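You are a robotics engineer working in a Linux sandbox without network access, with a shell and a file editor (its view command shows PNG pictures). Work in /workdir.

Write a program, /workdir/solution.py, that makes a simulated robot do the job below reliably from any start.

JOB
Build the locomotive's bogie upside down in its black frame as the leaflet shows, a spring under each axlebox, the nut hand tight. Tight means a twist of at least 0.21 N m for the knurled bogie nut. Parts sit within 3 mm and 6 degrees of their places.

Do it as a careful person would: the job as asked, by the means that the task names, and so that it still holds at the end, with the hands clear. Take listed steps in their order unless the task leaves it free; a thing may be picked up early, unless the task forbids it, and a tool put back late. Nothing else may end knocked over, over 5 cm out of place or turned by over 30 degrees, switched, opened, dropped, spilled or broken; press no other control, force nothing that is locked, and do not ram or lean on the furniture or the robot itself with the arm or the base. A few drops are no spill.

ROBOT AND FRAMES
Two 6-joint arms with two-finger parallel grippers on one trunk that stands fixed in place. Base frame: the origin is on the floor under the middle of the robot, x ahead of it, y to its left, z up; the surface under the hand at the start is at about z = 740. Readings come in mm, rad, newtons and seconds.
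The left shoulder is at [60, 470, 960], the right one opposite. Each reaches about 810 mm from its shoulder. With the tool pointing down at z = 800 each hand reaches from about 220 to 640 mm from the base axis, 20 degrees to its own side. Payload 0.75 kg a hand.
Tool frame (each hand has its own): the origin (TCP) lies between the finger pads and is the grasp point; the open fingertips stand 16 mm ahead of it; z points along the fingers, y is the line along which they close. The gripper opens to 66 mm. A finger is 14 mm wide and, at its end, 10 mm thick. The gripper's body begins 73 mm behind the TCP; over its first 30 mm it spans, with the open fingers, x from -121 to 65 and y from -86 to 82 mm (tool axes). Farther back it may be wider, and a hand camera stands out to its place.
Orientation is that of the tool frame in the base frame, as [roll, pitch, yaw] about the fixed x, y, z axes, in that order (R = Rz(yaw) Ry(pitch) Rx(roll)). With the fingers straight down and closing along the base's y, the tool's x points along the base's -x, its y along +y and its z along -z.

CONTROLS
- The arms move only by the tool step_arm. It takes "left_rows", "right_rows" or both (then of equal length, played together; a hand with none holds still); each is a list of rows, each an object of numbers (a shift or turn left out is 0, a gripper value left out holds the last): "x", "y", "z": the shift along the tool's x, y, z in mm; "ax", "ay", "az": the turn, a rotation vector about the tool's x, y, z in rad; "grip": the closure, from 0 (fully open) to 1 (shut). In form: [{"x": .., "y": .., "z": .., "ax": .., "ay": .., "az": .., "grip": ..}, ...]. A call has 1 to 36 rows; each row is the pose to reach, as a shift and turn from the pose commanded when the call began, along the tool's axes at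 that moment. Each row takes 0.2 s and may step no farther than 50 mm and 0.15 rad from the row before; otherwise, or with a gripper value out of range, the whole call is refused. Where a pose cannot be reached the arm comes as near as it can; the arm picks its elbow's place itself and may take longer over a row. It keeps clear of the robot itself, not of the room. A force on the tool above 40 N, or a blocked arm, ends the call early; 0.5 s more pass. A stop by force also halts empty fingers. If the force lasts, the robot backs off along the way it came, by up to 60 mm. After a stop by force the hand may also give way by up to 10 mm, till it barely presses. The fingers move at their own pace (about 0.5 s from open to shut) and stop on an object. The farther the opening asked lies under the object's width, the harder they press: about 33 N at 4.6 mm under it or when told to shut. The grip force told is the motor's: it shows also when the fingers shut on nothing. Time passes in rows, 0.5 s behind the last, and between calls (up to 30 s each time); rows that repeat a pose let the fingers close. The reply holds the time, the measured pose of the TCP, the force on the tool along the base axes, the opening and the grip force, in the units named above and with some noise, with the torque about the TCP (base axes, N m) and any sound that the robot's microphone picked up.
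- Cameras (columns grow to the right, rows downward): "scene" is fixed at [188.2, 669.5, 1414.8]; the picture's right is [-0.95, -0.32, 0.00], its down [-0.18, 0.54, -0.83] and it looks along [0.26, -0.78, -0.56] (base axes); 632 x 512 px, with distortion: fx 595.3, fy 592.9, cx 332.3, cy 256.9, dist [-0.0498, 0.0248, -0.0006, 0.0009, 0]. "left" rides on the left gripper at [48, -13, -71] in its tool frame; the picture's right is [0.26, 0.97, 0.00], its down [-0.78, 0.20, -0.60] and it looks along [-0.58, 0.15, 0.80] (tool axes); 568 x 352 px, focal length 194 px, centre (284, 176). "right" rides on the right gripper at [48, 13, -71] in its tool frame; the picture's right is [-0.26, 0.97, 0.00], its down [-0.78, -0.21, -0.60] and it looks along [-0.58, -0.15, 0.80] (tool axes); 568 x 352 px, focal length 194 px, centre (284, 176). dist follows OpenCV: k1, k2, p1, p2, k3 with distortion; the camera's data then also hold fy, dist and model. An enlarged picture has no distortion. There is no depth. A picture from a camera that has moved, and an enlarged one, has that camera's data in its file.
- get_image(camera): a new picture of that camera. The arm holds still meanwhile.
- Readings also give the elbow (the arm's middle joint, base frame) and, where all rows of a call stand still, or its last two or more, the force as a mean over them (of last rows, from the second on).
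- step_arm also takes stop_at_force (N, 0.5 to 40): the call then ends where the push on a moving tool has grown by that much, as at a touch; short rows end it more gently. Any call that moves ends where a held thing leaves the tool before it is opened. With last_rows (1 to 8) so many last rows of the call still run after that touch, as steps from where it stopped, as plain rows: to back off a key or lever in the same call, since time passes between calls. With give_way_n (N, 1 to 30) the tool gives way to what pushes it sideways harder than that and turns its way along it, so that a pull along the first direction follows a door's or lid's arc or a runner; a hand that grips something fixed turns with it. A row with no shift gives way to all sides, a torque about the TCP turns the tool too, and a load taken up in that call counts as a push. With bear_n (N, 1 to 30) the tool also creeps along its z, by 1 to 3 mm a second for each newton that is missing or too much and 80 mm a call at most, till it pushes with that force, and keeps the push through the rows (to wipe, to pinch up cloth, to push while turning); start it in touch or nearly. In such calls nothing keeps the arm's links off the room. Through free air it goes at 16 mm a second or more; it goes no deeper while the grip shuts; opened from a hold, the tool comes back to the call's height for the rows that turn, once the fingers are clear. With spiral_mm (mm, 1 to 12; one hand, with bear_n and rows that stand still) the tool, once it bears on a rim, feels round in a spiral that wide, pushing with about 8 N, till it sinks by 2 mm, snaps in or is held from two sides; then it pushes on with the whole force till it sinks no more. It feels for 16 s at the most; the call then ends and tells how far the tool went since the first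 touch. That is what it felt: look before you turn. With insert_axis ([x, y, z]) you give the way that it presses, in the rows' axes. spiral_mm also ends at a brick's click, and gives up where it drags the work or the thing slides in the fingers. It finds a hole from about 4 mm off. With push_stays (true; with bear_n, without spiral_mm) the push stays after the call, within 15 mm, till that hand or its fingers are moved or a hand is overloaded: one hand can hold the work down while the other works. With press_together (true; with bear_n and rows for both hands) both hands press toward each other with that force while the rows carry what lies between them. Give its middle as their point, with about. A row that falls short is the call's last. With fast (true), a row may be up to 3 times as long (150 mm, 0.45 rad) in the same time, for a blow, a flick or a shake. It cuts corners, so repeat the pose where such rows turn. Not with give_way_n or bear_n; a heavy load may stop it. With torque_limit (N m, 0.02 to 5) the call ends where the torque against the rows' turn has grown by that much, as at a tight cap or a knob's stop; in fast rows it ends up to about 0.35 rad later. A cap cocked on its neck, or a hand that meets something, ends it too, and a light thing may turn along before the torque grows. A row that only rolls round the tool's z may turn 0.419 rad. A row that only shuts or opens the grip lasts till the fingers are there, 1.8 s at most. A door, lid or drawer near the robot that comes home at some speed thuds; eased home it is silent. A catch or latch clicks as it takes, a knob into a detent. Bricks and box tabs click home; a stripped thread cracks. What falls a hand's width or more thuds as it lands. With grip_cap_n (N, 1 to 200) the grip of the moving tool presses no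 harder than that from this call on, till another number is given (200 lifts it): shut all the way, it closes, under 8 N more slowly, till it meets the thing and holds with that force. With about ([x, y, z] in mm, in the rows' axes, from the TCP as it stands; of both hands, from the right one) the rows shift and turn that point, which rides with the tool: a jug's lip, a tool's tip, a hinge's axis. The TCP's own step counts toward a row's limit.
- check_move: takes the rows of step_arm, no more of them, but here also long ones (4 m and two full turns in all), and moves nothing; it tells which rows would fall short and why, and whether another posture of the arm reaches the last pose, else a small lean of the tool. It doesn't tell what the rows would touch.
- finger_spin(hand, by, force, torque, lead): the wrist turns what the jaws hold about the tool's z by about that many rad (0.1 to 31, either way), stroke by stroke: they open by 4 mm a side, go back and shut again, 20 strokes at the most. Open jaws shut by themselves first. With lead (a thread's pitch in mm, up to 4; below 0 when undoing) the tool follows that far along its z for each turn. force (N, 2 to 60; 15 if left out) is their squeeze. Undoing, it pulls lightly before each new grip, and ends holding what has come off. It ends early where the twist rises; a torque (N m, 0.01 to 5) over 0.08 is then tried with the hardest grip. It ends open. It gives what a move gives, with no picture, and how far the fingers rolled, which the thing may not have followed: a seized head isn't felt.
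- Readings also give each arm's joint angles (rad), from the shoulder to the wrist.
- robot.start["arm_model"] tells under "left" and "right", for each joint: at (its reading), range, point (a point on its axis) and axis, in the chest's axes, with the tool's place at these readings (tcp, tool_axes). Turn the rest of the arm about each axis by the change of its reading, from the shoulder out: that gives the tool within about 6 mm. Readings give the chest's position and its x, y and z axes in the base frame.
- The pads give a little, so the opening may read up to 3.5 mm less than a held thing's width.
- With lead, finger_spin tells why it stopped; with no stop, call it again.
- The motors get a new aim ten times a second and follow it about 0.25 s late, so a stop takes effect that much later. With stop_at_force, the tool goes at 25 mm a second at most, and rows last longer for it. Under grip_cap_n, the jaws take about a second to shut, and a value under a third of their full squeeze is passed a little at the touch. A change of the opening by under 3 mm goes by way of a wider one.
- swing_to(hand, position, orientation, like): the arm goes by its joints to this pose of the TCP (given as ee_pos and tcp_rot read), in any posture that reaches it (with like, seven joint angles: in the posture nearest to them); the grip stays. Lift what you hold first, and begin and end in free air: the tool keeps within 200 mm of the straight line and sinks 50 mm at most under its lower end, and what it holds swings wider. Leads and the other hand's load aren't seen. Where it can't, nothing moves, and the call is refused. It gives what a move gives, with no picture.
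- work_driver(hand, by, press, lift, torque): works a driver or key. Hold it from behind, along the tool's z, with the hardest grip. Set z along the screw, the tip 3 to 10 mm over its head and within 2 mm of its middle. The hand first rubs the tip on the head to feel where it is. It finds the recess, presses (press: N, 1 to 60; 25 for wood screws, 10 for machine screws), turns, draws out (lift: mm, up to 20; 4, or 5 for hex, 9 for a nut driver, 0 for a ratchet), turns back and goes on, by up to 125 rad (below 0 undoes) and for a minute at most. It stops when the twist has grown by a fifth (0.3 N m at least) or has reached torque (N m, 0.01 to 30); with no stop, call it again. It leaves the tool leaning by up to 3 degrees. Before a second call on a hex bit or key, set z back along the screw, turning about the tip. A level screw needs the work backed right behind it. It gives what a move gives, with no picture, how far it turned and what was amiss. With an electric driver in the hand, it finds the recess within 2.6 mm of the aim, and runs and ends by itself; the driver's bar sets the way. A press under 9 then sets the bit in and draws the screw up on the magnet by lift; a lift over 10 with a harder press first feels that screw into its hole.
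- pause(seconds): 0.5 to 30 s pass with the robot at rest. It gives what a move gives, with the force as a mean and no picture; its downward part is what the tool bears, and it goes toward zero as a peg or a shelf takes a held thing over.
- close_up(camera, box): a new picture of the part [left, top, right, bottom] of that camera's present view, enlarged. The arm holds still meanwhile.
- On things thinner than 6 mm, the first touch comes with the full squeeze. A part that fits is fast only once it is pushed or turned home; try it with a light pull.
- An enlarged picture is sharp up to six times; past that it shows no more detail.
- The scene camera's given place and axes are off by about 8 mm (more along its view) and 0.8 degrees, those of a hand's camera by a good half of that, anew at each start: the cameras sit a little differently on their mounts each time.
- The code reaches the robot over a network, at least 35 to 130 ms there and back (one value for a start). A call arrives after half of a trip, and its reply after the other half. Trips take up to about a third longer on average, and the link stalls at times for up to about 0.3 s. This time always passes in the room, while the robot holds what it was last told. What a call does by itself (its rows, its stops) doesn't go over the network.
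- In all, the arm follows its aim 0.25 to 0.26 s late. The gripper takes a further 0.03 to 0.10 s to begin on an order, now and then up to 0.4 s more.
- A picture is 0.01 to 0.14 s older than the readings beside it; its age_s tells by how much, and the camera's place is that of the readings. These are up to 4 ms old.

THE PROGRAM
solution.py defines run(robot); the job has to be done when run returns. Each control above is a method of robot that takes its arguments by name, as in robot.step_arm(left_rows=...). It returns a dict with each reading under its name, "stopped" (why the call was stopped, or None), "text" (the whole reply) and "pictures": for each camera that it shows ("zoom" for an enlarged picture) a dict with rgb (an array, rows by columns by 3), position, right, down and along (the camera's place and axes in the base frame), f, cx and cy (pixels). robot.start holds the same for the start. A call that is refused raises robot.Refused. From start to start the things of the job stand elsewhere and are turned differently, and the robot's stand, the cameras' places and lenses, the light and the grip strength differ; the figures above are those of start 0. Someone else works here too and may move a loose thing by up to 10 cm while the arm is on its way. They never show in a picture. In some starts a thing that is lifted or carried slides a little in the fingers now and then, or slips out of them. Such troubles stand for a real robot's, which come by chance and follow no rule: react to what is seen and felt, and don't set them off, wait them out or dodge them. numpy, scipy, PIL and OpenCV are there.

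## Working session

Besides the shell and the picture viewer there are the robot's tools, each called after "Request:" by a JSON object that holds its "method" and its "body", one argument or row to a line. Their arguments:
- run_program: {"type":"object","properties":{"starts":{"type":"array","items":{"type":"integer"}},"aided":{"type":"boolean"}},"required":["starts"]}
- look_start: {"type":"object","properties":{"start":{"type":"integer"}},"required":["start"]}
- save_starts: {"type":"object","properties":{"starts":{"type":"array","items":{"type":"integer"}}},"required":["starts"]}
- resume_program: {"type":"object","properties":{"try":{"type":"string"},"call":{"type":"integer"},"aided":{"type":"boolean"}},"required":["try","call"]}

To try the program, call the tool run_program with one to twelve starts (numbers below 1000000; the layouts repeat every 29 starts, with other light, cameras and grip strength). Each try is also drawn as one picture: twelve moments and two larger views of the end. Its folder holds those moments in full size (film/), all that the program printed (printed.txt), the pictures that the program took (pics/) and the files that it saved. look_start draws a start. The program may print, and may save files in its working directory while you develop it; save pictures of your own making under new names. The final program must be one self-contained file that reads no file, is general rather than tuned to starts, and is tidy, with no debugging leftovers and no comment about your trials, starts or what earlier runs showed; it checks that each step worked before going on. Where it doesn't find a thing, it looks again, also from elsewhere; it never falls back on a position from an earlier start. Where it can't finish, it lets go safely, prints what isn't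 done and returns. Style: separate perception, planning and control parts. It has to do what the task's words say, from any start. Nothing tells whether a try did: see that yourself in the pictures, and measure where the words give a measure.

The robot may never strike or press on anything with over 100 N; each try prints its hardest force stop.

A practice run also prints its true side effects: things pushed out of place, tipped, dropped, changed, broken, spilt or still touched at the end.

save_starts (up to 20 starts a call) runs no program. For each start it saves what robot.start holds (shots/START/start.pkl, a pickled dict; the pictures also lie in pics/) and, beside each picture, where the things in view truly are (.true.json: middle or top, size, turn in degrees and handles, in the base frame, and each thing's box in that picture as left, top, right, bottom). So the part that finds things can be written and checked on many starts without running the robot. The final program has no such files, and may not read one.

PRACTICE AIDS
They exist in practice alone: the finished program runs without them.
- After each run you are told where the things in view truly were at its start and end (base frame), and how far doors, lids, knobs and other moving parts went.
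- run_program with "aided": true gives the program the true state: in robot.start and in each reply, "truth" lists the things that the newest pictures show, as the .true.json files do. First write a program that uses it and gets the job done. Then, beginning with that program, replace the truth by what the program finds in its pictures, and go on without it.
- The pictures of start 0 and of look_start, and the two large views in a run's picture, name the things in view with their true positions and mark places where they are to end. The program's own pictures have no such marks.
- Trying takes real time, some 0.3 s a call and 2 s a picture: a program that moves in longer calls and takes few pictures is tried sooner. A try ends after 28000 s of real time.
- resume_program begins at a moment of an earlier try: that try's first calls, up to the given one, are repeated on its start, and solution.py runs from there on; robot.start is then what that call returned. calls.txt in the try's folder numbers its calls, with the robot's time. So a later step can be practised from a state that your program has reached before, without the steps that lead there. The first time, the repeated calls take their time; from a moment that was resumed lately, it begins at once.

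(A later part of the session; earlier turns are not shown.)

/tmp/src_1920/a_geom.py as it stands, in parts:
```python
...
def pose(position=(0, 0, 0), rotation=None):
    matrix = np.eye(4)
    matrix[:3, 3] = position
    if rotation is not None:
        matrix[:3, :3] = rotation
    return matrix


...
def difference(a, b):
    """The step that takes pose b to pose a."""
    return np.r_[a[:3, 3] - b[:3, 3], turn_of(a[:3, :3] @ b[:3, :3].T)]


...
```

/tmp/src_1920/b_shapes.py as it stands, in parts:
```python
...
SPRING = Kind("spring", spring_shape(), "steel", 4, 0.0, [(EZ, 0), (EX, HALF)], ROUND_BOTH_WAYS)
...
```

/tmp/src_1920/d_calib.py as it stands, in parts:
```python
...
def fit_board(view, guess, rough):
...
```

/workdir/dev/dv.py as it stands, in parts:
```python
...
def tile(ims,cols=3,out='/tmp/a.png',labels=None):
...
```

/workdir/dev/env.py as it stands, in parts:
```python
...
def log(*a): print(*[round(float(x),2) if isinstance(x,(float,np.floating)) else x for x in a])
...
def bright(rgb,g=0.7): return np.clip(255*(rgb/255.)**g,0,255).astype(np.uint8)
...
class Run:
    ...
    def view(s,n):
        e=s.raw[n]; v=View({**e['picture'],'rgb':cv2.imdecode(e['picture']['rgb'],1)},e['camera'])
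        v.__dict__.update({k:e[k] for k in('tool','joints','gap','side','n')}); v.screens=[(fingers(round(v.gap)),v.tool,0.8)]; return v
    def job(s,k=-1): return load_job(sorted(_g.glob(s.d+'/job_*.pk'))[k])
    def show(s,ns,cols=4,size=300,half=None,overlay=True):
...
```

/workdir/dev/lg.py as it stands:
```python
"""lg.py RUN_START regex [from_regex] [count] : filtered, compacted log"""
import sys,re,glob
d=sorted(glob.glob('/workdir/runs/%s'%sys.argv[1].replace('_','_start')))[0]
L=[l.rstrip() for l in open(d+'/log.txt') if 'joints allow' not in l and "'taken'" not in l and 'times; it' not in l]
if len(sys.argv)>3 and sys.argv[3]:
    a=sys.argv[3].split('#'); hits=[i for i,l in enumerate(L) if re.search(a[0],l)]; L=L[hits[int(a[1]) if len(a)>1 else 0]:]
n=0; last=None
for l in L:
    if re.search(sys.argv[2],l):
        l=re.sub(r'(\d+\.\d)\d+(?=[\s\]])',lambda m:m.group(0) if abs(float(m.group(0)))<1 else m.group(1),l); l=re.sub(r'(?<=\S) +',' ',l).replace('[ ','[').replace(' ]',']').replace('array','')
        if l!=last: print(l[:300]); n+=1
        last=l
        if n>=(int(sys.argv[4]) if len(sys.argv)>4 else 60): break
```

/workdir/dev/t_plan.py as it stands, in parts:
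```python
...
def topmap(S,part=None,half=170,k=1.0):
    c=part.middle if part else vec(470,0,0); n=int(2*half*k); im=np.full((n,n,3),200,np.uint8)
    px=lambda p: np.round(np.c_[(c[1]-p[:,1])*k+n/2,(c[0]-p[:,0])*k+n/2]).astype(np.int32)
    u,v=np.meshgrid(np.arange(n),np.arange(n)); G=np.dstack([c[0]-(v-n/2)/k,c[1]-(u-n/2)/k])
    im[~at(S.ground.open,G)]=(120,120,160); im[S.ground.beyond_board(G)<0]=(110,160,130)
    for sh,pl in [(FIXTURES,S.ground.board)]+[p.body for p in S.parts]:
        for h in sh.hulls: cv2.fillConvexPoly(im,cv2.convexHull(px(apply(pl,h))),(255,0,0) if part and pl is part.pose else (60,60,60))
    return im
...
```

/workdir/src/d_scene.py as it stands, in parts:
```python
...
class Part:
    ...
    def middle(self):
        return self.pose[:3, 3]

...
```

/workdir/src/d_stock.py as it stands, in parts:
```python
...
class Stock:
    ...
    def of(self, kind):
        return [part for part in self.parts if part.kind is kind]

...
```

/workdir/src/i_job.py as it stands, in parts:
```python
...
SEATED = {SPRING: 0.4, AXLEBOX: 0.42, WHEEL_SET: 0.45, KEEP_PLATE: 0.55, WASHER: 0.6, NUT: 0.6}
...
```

```bash
cd /workdir; for r in 7 13; do ls -la runs/052_start$r | grep -v "job_\|views" | tail -8; tail -5 runs/052_start$r/log.txt | cut -c1-400; tail -2 runs/052_start$r/calls.txt | cut -c1-200; done; free -g; python3 dev/lg.py 052_0 'CHAOS|ASTRAY|TROUBLE|BARRED|LOST|DEAD|END|UNDO|UNSEAT|PLAN' | cut -c1-130 | sed -n '71,100p'
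```

```text
drwxr-xr-x  2 agent agent     4096 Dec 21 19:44 film
-rw-r--r--  1 agent agent  1404699 Jan  1  1970 film.png
-rw-r--r--  1 agent agent    28945 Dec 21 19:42 fits.pks
-rw-r--r--  1 agent agent   102472 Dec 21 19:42 lags.pks
-rw-r--r--  1 agent agent    34850 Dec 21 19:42 log.txt
drwxr-xr-x  2 agent agent    12288 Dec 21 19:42 pics
-rw-r--r--  1 agent agent        0 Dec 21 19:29 printed.txt
-rw-r--r--  1 agent agent   160597 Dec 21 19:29 solution.py
      rows 365 right 6  [ 454.46 -350.57  828.09] 45.1
    view 100 f 194
  frame 0.73 1335 [ 0.02 -0.57 -0.7  -0.3   0.16 -0.36] z 739.67
    view 101 f 1166
  SEATED spring 0.66 153 [-0.61  0.11  1.06 -1.96  1.53 -0.01] true [ 430.44 -352.52  761.  ] tilt 0 in frame [ 60.19 -28.86  21.  ]
366 673.4 s get_image
367 674.2 s close_up
drwxr-xr-x  2 agent agent     4096 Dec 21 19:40 film
-rw-r--r--  1 agent agent  1502656 Jan  1  1970 film.png
-rw-r--r--  1 agent agent    29405 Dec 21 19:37 fits.pks
-rw-r--r--  1 agent agent    93733 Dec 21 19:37 lags.pks
-rw-r--r--  1 agent agent    32966 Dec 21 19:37 log.txt
drwxr-xr-x  2 agent agent    12288 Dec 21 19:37 pics
-rw-r--r--  1 agent agent        0 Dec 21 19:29 printed.txt
-rw-r--r--  1 agent agent   160597 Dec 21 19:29 solution.py
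      rows 354 right 12  [ 440.22 -359.07  927.53] 8.1
    view 107 f 431
    view 108 f 1166
  spot spring [ 508.62 -428.47  754.  ] 0.74 [ 510.78 -434.2   745.85]
stock [('wheel set', array([644.37,  67.21, 790.63]), 0.6), ('keep plate', array([621.67, -47.03, 764.06]), 0.88), ('wheel set', array([661.15, 240.  , 781.61]), 0.7), ('washer', array([483.93, -43.37, 760.  ]), 0.88), ('nut', array([ 438.56, -112.9 ,  751.16]), 0.86), ('axlebox', array([ 482.88, -160.42,  751.  ]), 0.81), ('axlebox', array([440.79, 134.74, 757.11]), 0.75), ('axlebox', array([470.
355 648.6 s close_up
356 648.8 s close_up
               total        used        free      shared  buff/cache   available
Mem:               3           0           3           0           0           3
Swap:              0           0           0
```

```bash
cd /workdir; cat > /tmp/t1.py <<'EOF'
exec(open('/workdir/dev/env.py').read())
ims=[];lab=[]
for r,ns in (('052_0',(90,92,94)),('052_6',(71,73,75)),('052_14',(53,55,57)),('052_13',(61,63,65))):
    R=Run(r)
    for n in ns: ims.append(cv2.resize(bright(R.view(n).rgb),None,fx=.7,fy=.7,interpolation=cv2.INTER_AREA)); lab.append('%s %d'%(r,n))
tile(ims,3,labels=lab)
EOF
python3 /tmp/t1.py
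```

```text
(no output)
```

View /tmp/a.png

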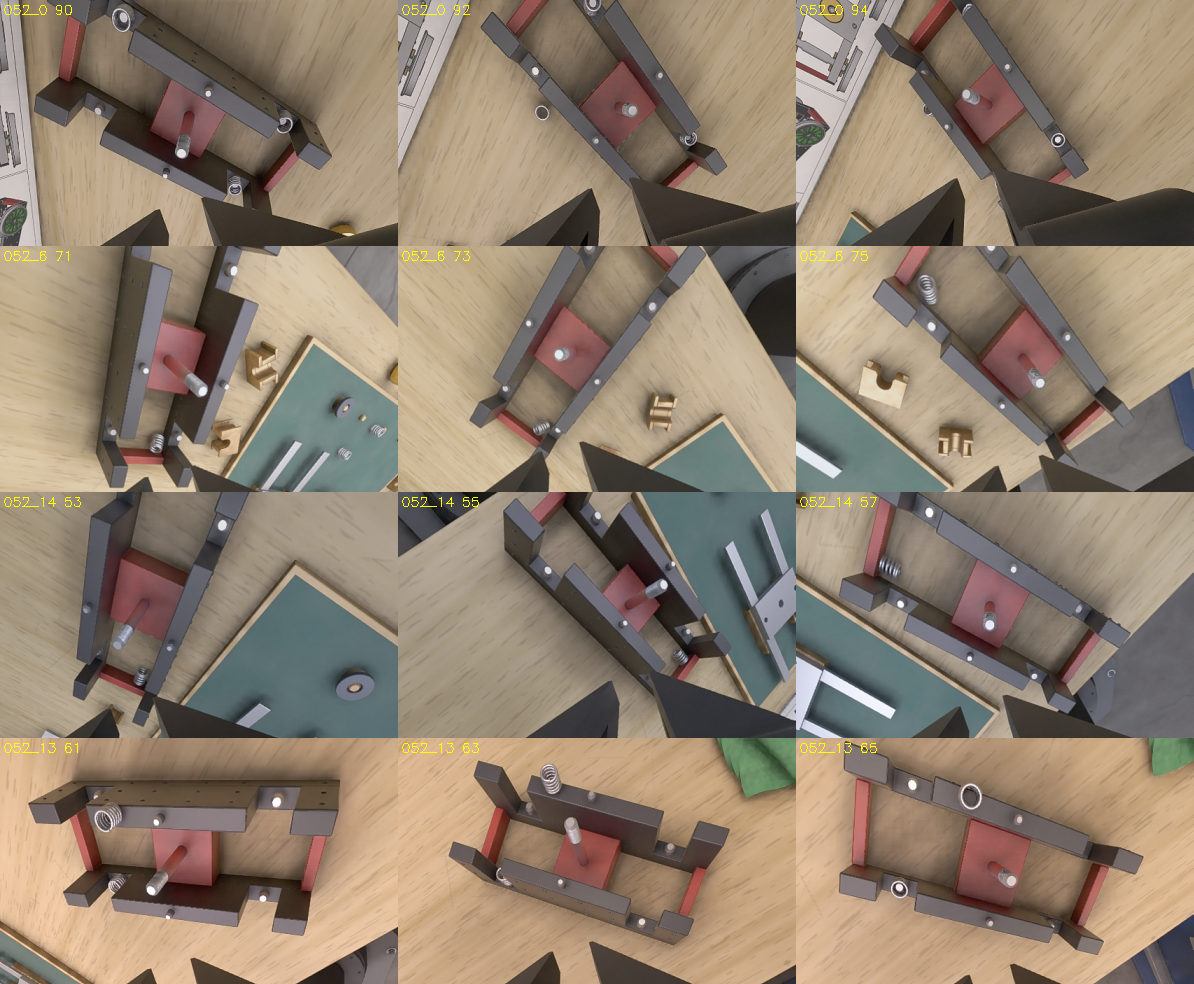

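```bash
cd /workdir; python3 dev/lg.py 052_14 'PLAN|sight|grip|LOST|TROUBLE|adapt|spot|!!' 'ASTRAY spring' 44 | cut -c1-175
```

```text
  spot spring [308.2 1.9 754.] 0.22 [308.0 -4.8 747.]
  spot spring [311.6 18.5 754.] 0.18 [308.2 21.3 747.]
  spot spring [494.3 -183.8 754.] 0.58 [497.6 -182.1 745.8]
PLAN spring left table [567.8 231.8 747.] [416. -16. 757.] cost 1.8 lean [7.5 7.5] 11.7 25.7 20.7 [-4.5 -0. 13.] t 205.8 cpu 104.8
  sight 0.71 True [567.2 232.0 747.0] [-0.55 0.16 0.] true [568.2 231.6 747.] tilt 0
  adapt [-0.55 0.16 0. 0.02 0. -0.] [0.38] 3.69
  grip -0.38 10.5 11.7 [1.5 2.5 0.13 0.08 -0.33 0.35]
PLAN spring right seat [415.2 -15.3 757.] [477.6 -168.0 761.7] cost 1.0 lean [0. 0.36] 11.7 25.7 20.7 [0. 0. 13.] t 316.5 cpu 148.3
  sight 0.72 True [415.0 -15.4 757.] [-0.19 -0.13 0.] true [415.1 -14.5 757.] tilt 0
  adapt [-0.19 -0.13 0. -0. -0.06 -0.] [0.06] 3.98
  grip 0.81 10.6 11.7 [-0.17 0.22 0.51 0.03 0.03 0.14]
PLAN wheel set right table [550.8 64.1 790.7] [560. -384. 779.] cost 6.1 lean [49.1 22.5] 13.0 27.0 22.0 [-6.4 0. 8.6] t 434.4 cpu 258.4
  sight 0.64 False [551.0 64.5 789.8] [0.23 0.37 -0.89] true [550.4 63.7 791.] tilt 10
  adapt [0.23 0.37 -0.89 -0. -0.31 0.04] [0.44] 14.79
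  grip -1.6 12.3 13.0 [0.76 0.98 0.67 1.3 -2.3 -2.3]
  !! 219 step_arm stopped in row 7 (right hand): the force on the tool passed its limit at 40 {}
PLAN wheel set left table [551.3 169.1 790.8] [416. 128. 788.6] cost 2.7 lean [26.4 22.5] 13.0 27.0 22.0 [-0. 0. 6.] t 396.2 cpu 415.4
  sight 0.63 False [551.0 170.0 789.2] [-0.32 0.87 -1.6] true [549.9 169.7 791.] tilt 11
  adapt [-0.32 0.87 -1.6 -0. -0.93 -0.66] [0.06] 21.62
  grip 0.71 12.2 13.0 [1.8 0.52 2.8 -1.2 -0.54 0.79]
PLAN spring left table [351.6 137.0 745.8] [416. -16. 758.4] cost 7.5 lean [22.5 47.5] 11.7 25.7 20.7 [4.5 0. 15.] t 595.8 cpu 552.4
  sight 0.76 True [349.1 136.8 745.8] [-2.5 -0.16 0.] true [349.8 137.7 746.] tilt 90
  adapt [-2.5 -0.16 0. 0. 0. 1.7] [0.17] 0.53
  grip 0.05 10.5 11.7 [0.33 -0.44 -0.08 -0.52 0.35 0.1]
PLAN spring right seat [416.5 -16.1 757.] [485.3 -227.7 762.5] cost 1.0 lean [0. 0.22] 11.7 25.7 20.7 [0. 0. 13.] t 561.9 cpu 617.8
  sight 0.73 True [412.2 -15.1 757.] [-4.3 1. 0.] true [412.1 -14.5 757.] tilt 0
  adapt [-4.3 1. 0. 0. -0.07 -0.] [0.1] 3.98
  grip -1.1 10.9 11.7 [-0.8 -0.15 -1.2 -1.5 -0.91 0.99]
PLAN spring left table askew [635.0 84.9 745.8] [416. -16. 756.7] cost 16.2 lean [37.5 27.5] 13.2 17.8 22.2 [6.5 0. 10.] t 700.6 cpu 716.6
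  sight 0.86 True [637.7 85.7 745.8] [2.6 0.74 0.] true [636.5 84.3 746.] tilt 90
  adapt [2.6 0.74 0. -0. 0. 1.7] [inf] 0.79
PLAN spring left table askew [637.7 85.7 745.8] [416. -16. 756.7] cost 15.7 lean [37.5 27.5] 13.2 27.2 22.2 [6.5 -0. 11.5] t 781.0 cpu 862.4
  sight 0.84 True [637.2 85.4 745.8] [-0.45 -0.27 0.] true [636.5 84.3 746.] tilt 90
  adapt [-0.45 -0.27 0. 0. -0. -1.7] [8.8] 1.98
  grip 15.1 26.7 13.2 [-0.4 -4.2 15.1 -1.8 -1.4 -0.7]
PLAN spring left table askew [637.2 85.4 745.8] [416. -16. 756.7] cost 17.3 lean [37.5 27.5] 13.2 27.2 22.2 [6.5 0. 10.] t 822.0 cpu 995.8
  sight 0.7 True [642.3 84.4 745.8] [5.1 -1.0 0.] true [635.5 86.3 746.] tilt 90
  adapt [5.1 -1.0 0. -0. 0. 6.8] [2.8] 0.79
PLAN spring left table askew [642.3 84.4 745.8] [416. -16. 756.7] cost 14.2 lean [37.5 27.5] 14.8 19.4 23.8 [2.5 0. 14.] t 855.8 cpu 1159.1
  sight 0.71 True [641.8 84.4 745.8] [-0.5 0. 0.] true [635.5 86.3 746.] tilt 90
  adapt [-0.5 0. 0. 0. 0. -0.03] [7.7] 1.52
  grip 14.1 19.4 14.8 [0.34 -1.5 14.1 -0.83 -1.3 -0.41]
PLAN spring left table askew [641.8 84.4 745.8] [416. -16. 756.7] cost 19.3 lean [37.5 27.5] 14.8 19.4 23.8 [2.5 0. 14.] t 896.8 cpu 1334.7
  sight 0.81 True [642.1 84.1 745.8] [0.24 -0.3 0.] true [639.5 85.3 746.] tilt 90
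```

```bash
cd /workdir; python3 dev/lg.py 052_0 'CHAOS|ASTRAY|TROUBLE|BARRED|LOST|DEAD|END|UNDO|UNSEAT|PLAN|SEATED|down' 'PLAN wheel set right seat .352' 30 | cut -c1-170; ls runs/052_start0 | grep job | tr '\n' ' '
```

```text
job_0084.pk job_0144.pk job_0181.pk job_0239.pk job_0277trouble.pk job_0296hunt.pk job_0329hunt.pk job_0349hunt.pk job_0384hunt.pk job_0454hunt.pk job_0507.pk job_0552.pk job_0605.pk job_0642trouble.pk job_0697.pk job_0737trouble.pk job_0794.pk job_0820trouble.pk job_0884.pk Traceback (most recent call last):
  File "/workdir/dev/lg.py", line 6, in <module>
    a=sys.argv[3].split('#'); hits=[i for i,l in enumerate(L) if re.search(a[0],l)]; L=L[hits[int(a[1]) if len(a)>1 else 0]:]
                                                                                         ~~~~^^^^^^^^^^^^^^^^^^^^^^^^^^^^^^
IndexError: list index out of range
```

```bash
cd /workdir; python3 dev/lg.py 052_0 'CHAOS|ASTRAY|TROUBLE|BARRED|LOST|DEAD|END|UNDO|UNSEAT|PLAN|SEATED|down|held' 'CHAOS axlebox#1' 60 | cut -c1-200 | sed -n '4,48p'; cat dev/t_plan.py | head -40
```

```text
PLAN axlebox right table askew [602.4 -293.1 751.0] [400. -192. 751.] cost 9.4 lean [22.5 22.5] 29.4 34.0 38.4 [6.5 -0. 14.] t 1336.4 cpu 375.8
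PLAN axlebox right table askew [603.4 -294.0 751.0] [400. -192. 751.] cost 9.9 lean [22.4 22.5] 29.4 34.0 38.4 [6.5 0. 17.] t 1371.5 cpu 525.6
PLAN axlebox right seat [399.0 -192.4 751.] [565.1 -316.2 781.5] cost 0.43 lean [0. 0.34] 18.6 32.6 27.6 [0. 0. 8.] t 1427.6 cpu 527.2
PLAN axlebox right seat [390.7 -191.3 751.0] [565.1 -316.2 781.5] cost 0.44 lean [0.07 0.34] 18.6 32.6 27.6 [0. 0. 8.] t 1432.1 cpu 528.6
  held 0.58 582 [-0.03 -0.02 -1.1 0.32 0.25 -0.41] true-fit [-0.96 1. 1.3] tilt 1/1
  held 0.58 588 [-0.07 -0.03 -0.3 0.35 -0.31 -0.13] true-fit [-1.0 1.4 2.2] tilt 0/1
  down 0.03
  SEATED axlebox 0.62 363 [-0.32 -0.16 -1.6 0.43 1.1 -0.17] true [563.0 -317.7 779.] tilt 0 in frame [59.6 29.3 39.]
PLAN wheel set right seat [494.2 66.8 790.6] [441.1 -316.8 792.2] cost 3.3 lean [46.8 14.7] 13.0 27.0 22.0 [0. 0. 6.] t 1475.3 cpu 569.4
  held 0.61 331 [-0.06 -0.15 -0.61 0.08 2.4 0.3] true-fit [0.83 0.45 0.64] tilt 10/2
CHAOS wheel set [43.8 24.8 130.3]
TROUBLE the wheel set has left the fingers
LOST wheel set [454.4 -345.2 872.8]
PLAN wheel set right table [425.0 -375.1 778.9] [336. -192. 779.] cost 0.46 lean [3.6 0.] 13.0 27.0 22.0 [0. 0. 6.] t 1569.2 cpu 578.1
  held 0.71 265 [-0.03 -0.27 -0.09 0. -0.34 0.2] true-fit [0.28 -0.33 -1.1] tilt 46/1
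PLAN wheel set right seat [336.6 -190.8 779.] [441.8 -318.3 789.2] cost 0.22 lean [0. 0.11] 13.0 27.0 22.0 [0. 0. 6.] t 1608.8 cpu 583.3
  held 0.68 249 [0.11 -0.29 -0.36 -0. -1.7 -0.2] true-fit [1.1 0.31 0.08] tilt 43/2
  held 0.69 249 [-0.03 -0.01 0.02 -0. -0.03 0.] true-fit [0.74 0.58 -0.08] tilt 44/1
  held 0.68 248 [0.03 -0.07 0.05 0. 0.03 -0.01] true-fit [0.71 0.97 -0.98] tilt 45/0
  down 9.41
  SEATED wheel set 0.69 558 [0.53 -0.69 0.18 -0.08 0.02 0.2] true [440.0 -319.0 784.] tilt 37 in frame [-59.4 -1.4 44.]
PLAN wheel set left table [511.7 220.1 781.3] [384. 0. 788.6] cost 1.1 lean [20.7 26.8] 13.0 27.0 22.0 [-0. 0. 6.] t 1141.5 cpu 639.3
PLAN wheel set left table [511.5 222.6 778.6] [352. 48. 789.] cost 0.71 lean [0.2 0.] 13.0 27.0 22.0 [0. 0. 6.] t 1716.1 cpu 653.1
  held 0.61 190 [-1.7 0.2 0.08 0. 1.9 -0.42] true-fit [0.49 -0.81 0.79] tilt 10/2
PLAN wheel set right seat [352.3 49.0 789.] [556.3 -346.5 791.6] cost 1.5 lean [16.7 7.6] 13.0 27.0 22.0 [0. -0. 6.] t 1702.9 cpu 663.3
  held 0.66 347 [0.02 -0.12 -0.3 0.02 0.14 0.13] true-fit [0.17 0.58 0.94] tilt 25/1
  held 0.65 346 [0.03 0.02 -0.04 -0. 0.05 -0.01] true-fit [-0.26 0.52 0.96] tilt 24/1
  down 9.01
  SEATED wheel set 0.4 497 [0.07 0.07 -2.1 -2.8 0.69 0.03] true [556.1 -343.7 790.] tilt 21 in frame [59.4 1.4 50.]
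  SEATED wheel set 0.42 527 [0.83 -0.23 -1.3 -0.88 0.22 0.69] true [556.1 -343.7 790.] tilt 21 in frame [59.4 1.4 50.]
  SEATED wheel set 0.45 539 [3.4 3.7 0.15 -0.36 0.09 -1.7] true [556.1 -343.7 790.] tilt 21 in frame [59.4 1.4 50.]
  UNSEATED
PLAN wheel set right table [559.8 -341.7 782.5] [336. -192. 779.] cost 0.48 lean [0.32 0.] 13.0 27.0 22.0 [0. 0. 6.] t 1868.7 cpu 722.0
  held 0.43 240 [1.8 -0.43 -3.3 0. 3.6 0.26] true-fit [1.3 0.9 -4.0] tilt 20/4
  SEATED axlebox 0.55 352 [-0.31 -0.41 0.29 1.6 -0.95 0.47] true [549.1 -374.8 779.] tilt 0 in frame [60.1 -30.3 39.]
  SEATED axlebox 0.22 378 [1.8 0.87 2.9 -0.22 -2.3 -0.17] true [560.1 -357.7 755.] tilt 90 in frame [66.6 -11.2 15.]
  SEATED axlebox 0.19 600 [-0.71 -0.7 -1.5 3.5 0.48 -2.3] true [560.1 -357.7 755.] tilt 90 in frame [66.6 -11.2 15.]
  SEATED axlebox 0.2 570 [-0.99 0.49 -1.4 0.36 5.6 2.4] true [560.1 -357.7 755.] tilt 90 in frame [66.6 -11.2 15.]
  UNSEATED
LOST axlebox [565.2 -315.9 781.6]
PLAN axlebox right table [550.9 -374.2 782.1] [432. -176. 751.] cost 0.68 lean [0.47 0.] 18.6 32.6 27.6 [0. 0. 11.] t 1956.1 cpu 751.6
UNDO
PLAN axlebox right table [549.0 -373.7 784.2] [432. -176. 751.] cost 0.90 lean [6.1 0.] 18.6 32.6 27.6 [-2.5 0. 8.] t 1982.9 cpu 762.8
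  held 0.54 587 [1.3 -0.11 3.1 0.15 -3.8 0.62] true-fit [-0.2 0.55 0.71] tilt 4/5
PLAN axlebox right seat [432.2 -175.8 751.] [550.9 -374.2 782.1] cost 0.46 lean [0. 0.47] 18.6 32.6 27.6 [0. 0. 11.] t 2028.9 cpu 772.2
exec(open('/workdir/dev/env.py').read())
import time,sys,gzip
def topmap(S,part=None,half=170,k=1.0):
    c=part.middle if part else vec(470,0,0); n=int(2*half*k); im=np.full((n,n,3),200,np.uint8)
    px=lambda p: np.round(np.c_[(c[1]-p[:,1])*k+n/2,(c[0]-p[:,0])*k+n/2]).astype(np.int32)
    u,v=np.meshgrid(np.arange(n),np.arange(n)); G=np.dstack([c[0]-(v-n/2)/k,c[1]-(u-n/2)/k])
    im[~at(S.ground.open,G)]=(120,120,160); im[S.ground.beyond_board(G)<0]=(110,160,130)
    for sh,pl in [(FIXTURES,S.ground.board)]+[p.body for p in S.parts]:
        for h in sh.hulls: cv2.fillConvexPoly(im,cv2.convexHull(px(apply(pl,h))),(255,0,0) if part and pl is part.pose else (60,60,60))
    return im
if __name__=='__main__':
  for n in map(int,sys.argv[1:]):
    j=load_job('/workdir/dev/stock%d.pk'%n); S=j.stock; j.planner=Planner(S,j.left,j.right); j.search=lambda *a:None
    out=[]; T0=time.time(); L=log; log=lambda *a:None; nm=0
    for si,seat in enumerate(seats_in_order()):
        if not any(p.kind is seat.kind for p in S.loose()): continue
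        for k in range(7):
            t=time.time()
            try:
                m=j.choose(seat)
                if not m: raise Trouble()
            except Trouble as e:
                p=[p for p in S.loose() if p.kind is seat.kind][0]
                out.append('[%s %s %.0fs]'%(seat.kind.name,np.round(p.middle),time.time()-t))
                pickle.dump(None,open('/tmp/x','wb'))
                with gzip.open('/tmp/fail_%d_%d.pk'%(n,si),'wb',compresslevel=1) as f: j.search=None; _P(f).dump((j,seat,p)); j.search=lambda *a:None
                p.seat=seat; S.move_frame(S.frame.pose); break
            ln=np.degrees(lean_of(np.array([m.pick,m.goal@m.grasp]))); nm+=1
            if m.cost>3.2 or m.part.kind is not seat.kind or k>1: out.append('%s%s(%d,%d)%s c%.1f l%d/%d w%d;'%(m.arm.side[0].upper(),m.part.kind.name[:2],*m.start[:2,3],'' if m.seat else '>(%d,%d)'%tuple(m.goal[:2,3])+'S'*m.askew,m.cost,*ln,m.width))
            if m.seat: m.part.seat=seat; S.move_frame(S.frame.pose); break
            m.part.pose=levelled(m.part.kind,m.goal); m.part.pose=raised(m.part.pose,-S.ground.float_of(*m.part.body))
        else: out.append('[LOOP]')
    print(n,'%.0fs'%(time.time()-T0),nm,'moves',' '.join(out),flush=True)
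```

```bash
cd /workdir; cat > /tmp/t1.py <<'EOF'
exec(open('/workdir/dev/env.py').read())
R=Run('052_14'); L=open(R.d+'/log.txt').read().split('\n')
ns=[int(L[i-1].split()[1]) for i,l in enumerate(L) if l.startswith('  sight') and 'true [63' in l]; print(ns)
R.show(ns[:6],3,370)
EOF
python3 /tmp/t1.py; python3 dev/lg.py 052_14 'stock' | tail -1 | cut -c1-900
```

```text
[88, 89, 90, 91, 92, 95, 96, 97, 98, 99, 102, 103, 106, 107, 108, 111, 112]
stock [('wheel set', ([416.56, -413.67, 779.]), 0.66), ('wheel set', ([560.99, -383.06, 779.]), 0.69), ('keep plate', ([530.1 , -49.46, 764.0]), 0.86), ('washer', ([392.37, -44.81, 759.9]), 0.89), ('nut', ([333.03, 66.45, 749.]), 0.74), ('axlebox', ([339.54, -24.5 , 751.]), 0.74), ('axlebox', ([574.
```

View /tmp/a.png

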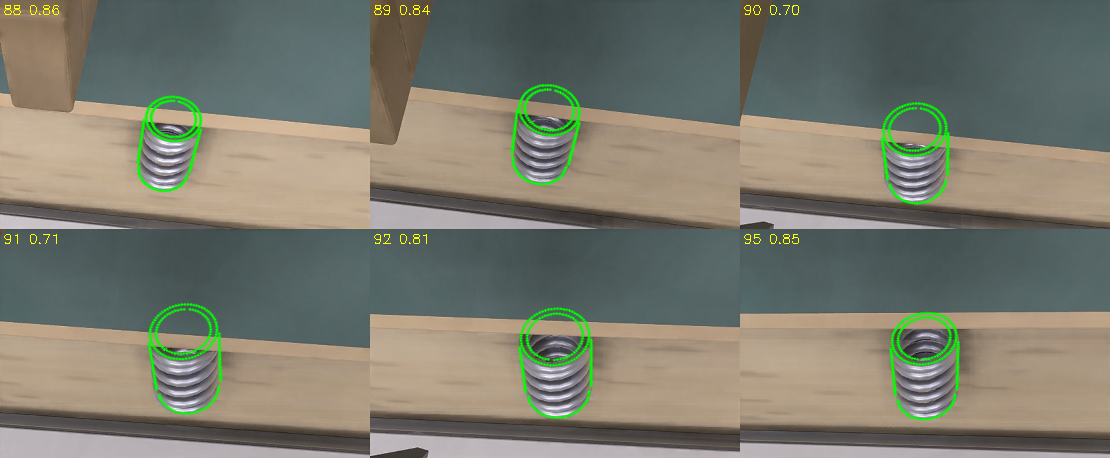

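```bash
cd /workdir; cat > /tmp/t1.py <<'EOF'
exec(open('/workdir/dev/env.py').read())
R=Run('052_14'); j=R.job(0); B=j.stock.ground.board
for n in sorted(R.raw):
    v=R.view(n)
    if v.f<500 and n>22:
        f=fit_board(v,B,rough=True)
        if f.count>120: print(n,int(v.f),round(f.score,2),f.count,(difference(f.pose,B)*np.r_[1,1,1,57,57,57])[[0,1,5]],end=' | ')
R=Run('052_0'); L=open(R.d+'/log.txt').read().split('\n')
i=[i for i,l in enumerate(L) if l.startswith('  down 9.01')][0]
print(); print('\n'.join(l[:140] for l in L[i-16:i+16]))
ns=[int(L[k-1].split()[1]) for k in range(i,i+40) if L[k].startswith('  SEATED')]
R.show(ns[:3],3,400)
EOF
python3 /tmp/t1.py; sed -n '/^def axlebox_shape/,/^def keep_plate_shape/p' src/b_shapes.py; sed -n '/^def fit_board/,/^def /p' src/d_calib.py
```

```text
23 194 0.91 280 [ 0.97  0.1  -0.  ] | 24 194 0.75 272 [0.01 0.35 0.04] | 25 423 0.96 131 [ 0.03 -1.04 -0.06] | 35 485 0.7 128 [-1.63 -1.36  0.72] | 52 194 0.95 161 [ 3.74  1.3  -0.22] | 54 194 0.64 222 [ 1.36  0.66 -0.  ] | 56 194 0.72 254 [ 1.35  0.03 -0.11] | 77 267 0.65 125 [0.72 0.77 0.2 ] | 78 194 0.71 163 [-0.27 -0.31  0.22] | 93 463 0.95 122 [ 1.55 -0.92 -0.09] | 
      rows 948 right 2  [ 554.49 -347.07  804.06] 12.5
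    ease [ 1.72 -1.1  -2.94] [1.61 0.23 1.06] [-8.9, -2.2, -1.0] 0
      rows 949 right 2  [ 557.29 -347.38  803.12] 12.5
    ease [1.61 0.23 0.  ] [-1.18  0.54  1.99] [-3.7, -1.0, -1.8] 0
      rows 950 right 2  [ 554.77 -345.81  802.33] 12.5
    ease [-1.18  0.54  0.  ] [ 1.34 -1.03  2.79] [-8.3, -2.6, -2.6] 0
      rows 951 right 2  [ 556.29 -346.95  802.42] 12.5
    ease [ 1.34 -1.03  0.  ] [-0.18  0.11  2.69] [-3.9, 0.0, -2.5] 0
      rows 952 right 2  [ 557.38 -346.82  800.8 ] 12.5
    ease [-0.18  0.11 -4.5 ] [-1.28 -0.02 -4.19] [-5.6, -0.8, 2.9] 0
      rows 953 right 2  [ 556.99 -346.72  798.91] 12.5
    ease [-1.28 -0.02 -4.19] [-0.88 -0.12 -2.3 ] [-8.7, -1.1, 1.9] 0
      rows 954 right 2  [ 556.69 -346.41  798.12] 12.5
    ease [-0.88 -0.12 -2.3 ] [-0.58 -0.43 -1.5 ] [-8.9, -1.7, 1.5] 0
      rows 955 right 2  [ 556.29 -346.51  796.83] 12.6
    ease [-0.58 -0.43 -1.5 ] [-0.19 -0.33 -0.21] [-4.5, -0.4, 2.9] 0
  down 9.01
      rows 956 right 2  [ 555.18 -346.09  792.73] 12.5
      rows 957 right 2  [ 554.57 -346.39  790.62] 22.2
      rows 958 right 9  [ 555.44 -347.6   847.88] 22.2
      rows 959 right 2  [ 555.94 -347.08  849.78] 45.5
      rows 960 right 11  [ 572.44 -310.38  902.52] 45.5
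    view 233 f 194
  frame 0.72 1015 [ 1.12  0.22  1.11  0.15 -0.56  0.1 ] z 742.87
    view 234 f 424
  SEATED wheel set 0.4 497 [ 0.07  0.07 -2.18 -2.83  0.69  0.03] true [ 556.11 -343.79  790.  ] tilt 21 in frame [59.42  1.42 50.  ]
      rows 963 right 12  [ 554.24 -360.85  904.19] 45.5
    view 235 f 194
  frame 0.73 1004 [-0.93  0.14 -1.23 -0.14  0.48 -0.25] z 741.64
    view 236 f 406
  SEATED wheel set 0.42 527 [ 0.83 -0.23 -1.35 -0.88  0.22  0.69] true [ 556.11 -343.79  790.  ] tilt 21 in frame [59.42  1.42 50.  ]
      rows 966 right 10  [ 513.95 -321.19  898.95] 45.5
def axlebox_shape():
    shape, wide, inner, groove = Shape(0.7), 9.3, 6.6, 5.35
    arc = [(groove * math.cos(a), 4.9 - groove * math.sin(a)) for a in np.linspace(0, math.pi / 2, 6)]
    for side in (1, -1):
        for (x0, z0), (x1, z1) in zip(arc, arc[1:]):
            shape.solid([(side * x, y, z) for y in (-wide, wide)
                         for x, z in ((x0, z0), (x1, z1), (x0, -10.99), (x1, -10.99))], edges=False)
            for y in (-wide, wide):
                shape.line((side * x0, y, z0), (side * x1, y, z1))
        shape.solid([(side * x, y, z) for y in (-inner, inner) for x, z in
                     ((groove, -11), (8.7, -11), (10.9, -7), (10.9, 10.5), (groove + 1.3, 10.5), (groove, 8))])
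        for face in (1, -1):
            shape.solid([(side * x, face * y, z) for x in (groove, 15)
                         for y, z in ((wide, -11), (inner + 1.5, -11), (inner, -7), (inner, 11), (wide, 11))])
        shape.line((-groove, side * wide, -11), (groove, side * wide, -11))
    return shape.finish()


def wheel_set_shape():
    """The axle lies along z."""
    shape = Shape(2.0)
    shape.lathe([(6.5, -15.6), (6.5, 15.6)])
    for side in (pose(), pose(rotation=rot_x(math.pi))):
        shape.lathe([(5, 16.6), (5, 42)], side, rings=[])
        shape.lathe([(39, 42), (39, 44.1)], side)
        shape.lathe([(36.7, 44.1), (36, 53)], side, rings=[1])
        for z in (42, 53):
            shape.ring(30.6, side @ pose(z * EZ))
    return shape.finish()


def keep_plate_shape():
def fit_board(view, guess, rough):
    view = view.showing(greenness(view), 0.3)
    if not rough:
        return fit_edges(BOARD, guess, [view], spread(20, 0.1), (4, 3, 2, 2))
    starts = [slide_search(BOARD, nudged(guess, np.r_[0, 0, 0, tilt]), view, 25).pose
              for tilt in (0 * EX, 0.07 * EX, -0.07 * EX, 0.07 * EY, -0.07 * EY)]
    return max((fit_edges(BOARD, start, [view], spread(30, 0.1), (16, 12, 9, 6, 4, 3, 2, 2)) for start in starts),
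               key=lambda fit: fit.score)


def fit_fingers(views):
```

View /tmp/a.png

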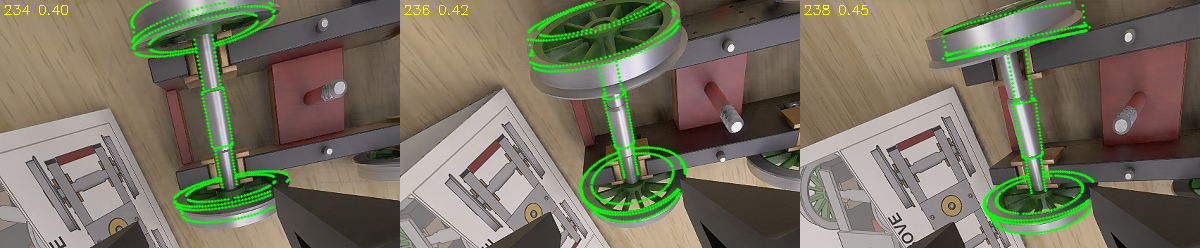

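```bash
cd /workdir; cat > /tmp/t1.py <<'EOF'
exec(open('/workdir/dev/env.py').read())
ims=[]
for r,key in (('052_0','  down 9.01'),('051_8','  down 8.98')):
    R=Run(r); L=open(R.d+'/log.txt').read().split('\n')
    i=[i for i,l in enumerate(L) if l.startswith(key)][0]
    if r=='051_8': print('\n'.join(l[:150] for l in L[i-10:i+12]))
    ns=[int(L[k-1].split()[1]) for k in range(i,i+40) if L[k].startswith('  SEATED')]
    hs=[int(L[k-1].split()[1]) for k in range(i-60,i) if L[k].startswith('  held')]
    ims+=[cv2.resize(bright(R.view(n).rgb),None,fx=.9,fy=.9,interpolation=cv2.INTER_AREA) for n in [ns[0],ns[2]]]
tile(ims,2)
EOF
python3 /tmp/t1.py
```

```text
      rows 636 right 2  [ 569.82 -396.91  804.55] 12.2
    ease [-0.28 -0.64  0.  ] [-0.55 -0.14  3.05] [-2.5, 0.1, -3.3] 0
      rows 637 right 2  [ 570.38 -397.21  809.27] 12.2
    ease [-0.55 -0.14  3.05] [-1.1   0.16 -1.67] [14.2, 1.4, -12.5] 0
      rows 638 right 2  [ 569.94 -397.72  804.88] 12.2
    ease [-1.1   0.16 -4.5 ] [-0.67  0.67 -5.77] [-3.7, 0.3, -0.4] 0
      rows 639 right 2  [ 569.82 -397.04  802.29] 12.2
    ease [-0.67  0.67 -4.5 ] [-0.54 -0.01 -3.19] [-1.4, -0.2, 2.2] 0
      rows 640 right 2  [ 569.23 -397.02  799.28] 12.3
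    ease [-0.54 -0.01 -3.19] [ 0.05 -0.03 -0.18] [-13.2, -1.9, 1.6] 0
  down 8.98
      rows 641 right 2  [ 569.53 -397.26  796.34] 12.3
      rows 642 right 2  [ 566.77 -395.32  792.17] 22.4
      rows 643 right 9  [ 567.14 -395.73  851.36] 22.4
      rows 644 right 2  [ 567.83 -395.44  852.88] 45.3
      rows 645 right 12  [ 587.16 -360.99  900.25] 45.3
    view 163 f 194
  frame 0.68 1085 [-0.82  0.82 -0.03 -0.56  0.35  0.22] z 742.9
    view 164 f 418
  SEATED wheel set 0.41 507 [-1.11 -3.05  0.38  3.51 -1.16 -0.38] true [ 572.01 -393.64  790.  ] tilt 101 in frame [-59.44   1.72  50.  ]
      rows 648 right 12  [ 569.76 -403.97  901.1 ] 45.3
    view 165 f 194
```

View /tmp/a.png

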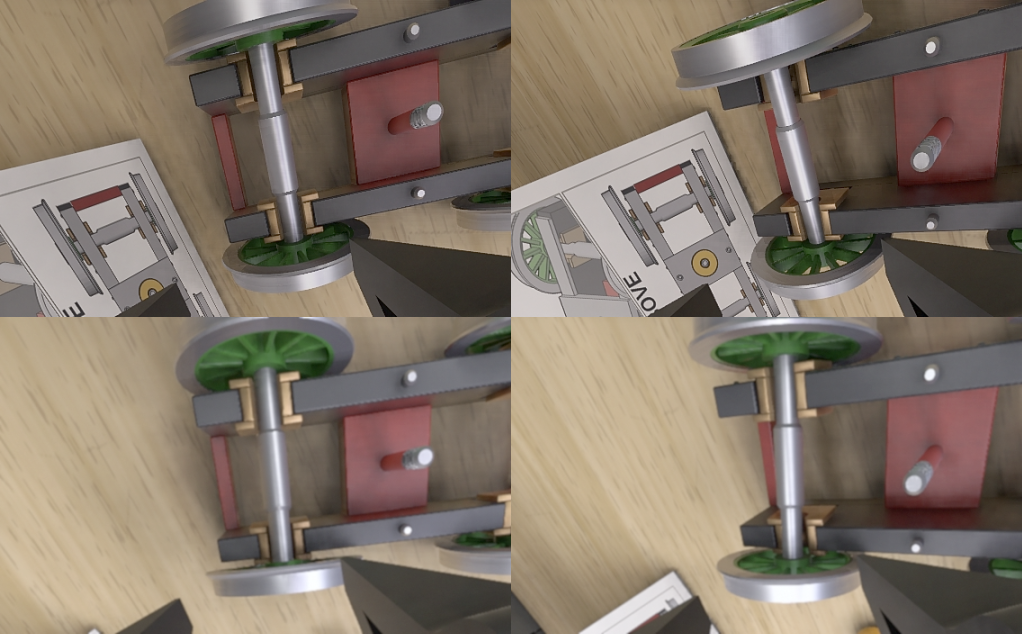

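```bash
cd /workdir; python3 dev/lg.py 052_14 'rows|ease|grip' 'adapt .-0.45 -0.27' 9 | cut -c1-150;  python3 dev/lg.py 052_14 'grip|PLAN' 'adapt .-0.45 -0.27' 40 | cut -c1-150 | sed -n '6,26p'; cat > /tmp/t1.py <<'EOF'
exec(open('/workdir/dev/t_plan.py').read().split("if __name__")[0])
R=Run('052_14'); j=R.job(-1); S=j.stock
P=[p for p in S.of(SPRING) if p.middle[0]>600][0]; print(P.middle,P.pose[:3,2], [os.path.basename(f) for f in sorted(glob.glob(R.d+'/job*'))])
im=topmap(S,P,150,1.2)
tile([im]+[cv2.resize(bright(R.view(n).rgb),None,fx=.7,fy=.7) for n in (93,100)],3)
EOF
python3 /tmp/t1.py; ls runs/052_start14/film
```

```text
      rows 317 left 2 [626.3 87.8 798.4] 26.7
      rows 318 left 6 [629.9 84.9 773.4] 26.3
      rows 319 left 2 [634.9 81.4 774.2] 26.3
    ease [5.5 0.96 -5.] [0.53 4.5 -15.3] [-17.5, 12.7, 13.6] 1
      rows 320 left 2 [635.0 81.6 774.0] 26.7
    ease [0.53 4.5 -5.] [0.4 4.2 -15.1] [-12.1, 7.4, 11.0] 2
  grip 15.1 26.7 13.2 [-0.4 -4.2 15.1 -1.8 -1.4 -0.7]
      rows 321 left 2 [635.0 81.7 774.1] 26.6
      rows 322 left 5 [627.4 89.0 780.6] 26.9
  grip 13.8 19.1 14.8 [-0.53 -4.5 13.8 -1.4 -1.7 -0.71]
PLAN spring left table askew [641.5 84.0 745.8] [416. -16. 755.8] cost 16.6 lean [37.5 37.5] 14.8 19.4 23.8 [6.5 0. 11.5] t 942.4 cpu 1430.3
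  grip 13.8 19.4 14.8 [-0.5 -3.6 13.8 -1.5 -1.8 -0.96]
PLAN spring left table askew [642.0 84.0 745.8] [416. -16. 755.8] cost 19.8 lean [37.5 37.5] 14.8 19.4 23.8 [6.5 0. 11.5] t 985.2 cpu 1616.1
PLAN spring left table askew [644.0 84.0 745.8] [416. -16. 756.6] cost 20.8 lean [37.5 27.5] 16.3 20.9 25.3 [4.5 -0. 14.] t 1018.8 cpu 1702.0
  grip 6.7 20.7 16.3 [1.2 -2.1 6.7 -1.5 -1.7 -0.13]
PLAN spring left table askew [644.0 84.0 745.8] [416. -16. 756.7] cost 18.6 lean [37.5 27.5] 14.8 28.8 23.8 [-4.5 0. 14.] t 1060.6 cpu 1763.5
PLAN spring left table askew [644.0 84.0 745.8] [416. -16. 756.7] cost 21.6 lean [37.5 27.5] 14.8 19.4 23.8 [2.5 -0. 15.] t 1099.7 cpu 1888.0
PLAN wheel set right table [416.4 128.7 788.6] [416. -416. 779.] cost 3.7 lean [45.4 7.5] 13.0 27.0 22.0 [0. 0. 6.] t 774.6 cpu 1997.8
  grip -1.3 12.4 13.0 [0.69 -0.11 -0.29 1.2 -0.45 0.68]
PLAN spring left table askew [645.0 84.0 745.8] [416. -16. 756.7] cost 18.9 lean [37.5 27.5] 14.8 28.8 23.8 [-4.5 0. 14.] t 1175.6 cpu 2205.8
PLAN spring left table askew [644.0 83.5 745.8] [416. -16. 756.7] cost 21.2 lean [37.5 27.5] 14.8 19.4 23.8 [2.5 -0. 15.] t 1292.4 cpu 2390.8
  grip 6.8 22.8 14.8 [1.6 -0.92 6.8 -1.6 -1.3 -0.08]
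PLAN spring left table askew [644.8 83.0 745.8] [416. -16. 756.7] cost 24.3 lean [37.5 27.5] 14.8 22.8 23.8 [2.5 -0. 15.] t 1342.1 cpu 2546.6
  grip 7.7 22.7 14.8 [1.1 -1.1 7.7 -1.9 -1.7 -0.47]
PLAN spring left table askew [645.8 83.0 745.8] [416. -16. 756.7] cost 28.3 lean [37.5 27.5] 14.8 22.8 23.8 [2.5 -0. 14.] t 1385.0 cpu 2705.8
  grip 8.4 22.5 14.8 [0.51 -3.4 8.4 -1.9 -2.2 -0.67]
PLAN spring left table askew [646.3 83.0 745.8] [416. -16. 756.7] cost 29.8 lean [37.5 27.5] 14.8 22.8 23.8 [2.5 -0. 15.] t 1426.6 cpu 2847.6
  grip 6.8 22.7 14.8 [1.1 -1.9 6.8 -1.8 -1.3 -0.15]
PLAN spring left table askew [646.5 83.2 745.8] [416. -16. 756.7] cost 30.9 lean [37.5 27.5] 14.8 22.8 23.8 [2.5 -0. 15.] t 1471.5 cpu 3047.0
PLAN spring left table askew [648.0 83.2 745.8] [416. -16. 756.7] cost 21.1 lean [37.5 27.5] 14.8 22.8 23.8 [-2.5 0. 15.] t 1506.3 cpu 3274.6
[635.09  84.97 745.85] [ 1.   -0.09  0.  ] ['job_0077.pk', 'job_0111trouble.pk', 'job_0127hunt.pk', 'job_0204.pk', 'job_0309.pk']
00_0s.png
01_42s.png
02_94s.png
03_133s.png
04_194s.png
05_277s.png
06_429s.png
07_627s.png
08_928s.png
09_1131s.png
10_1374s.png
11_1559s.png
```

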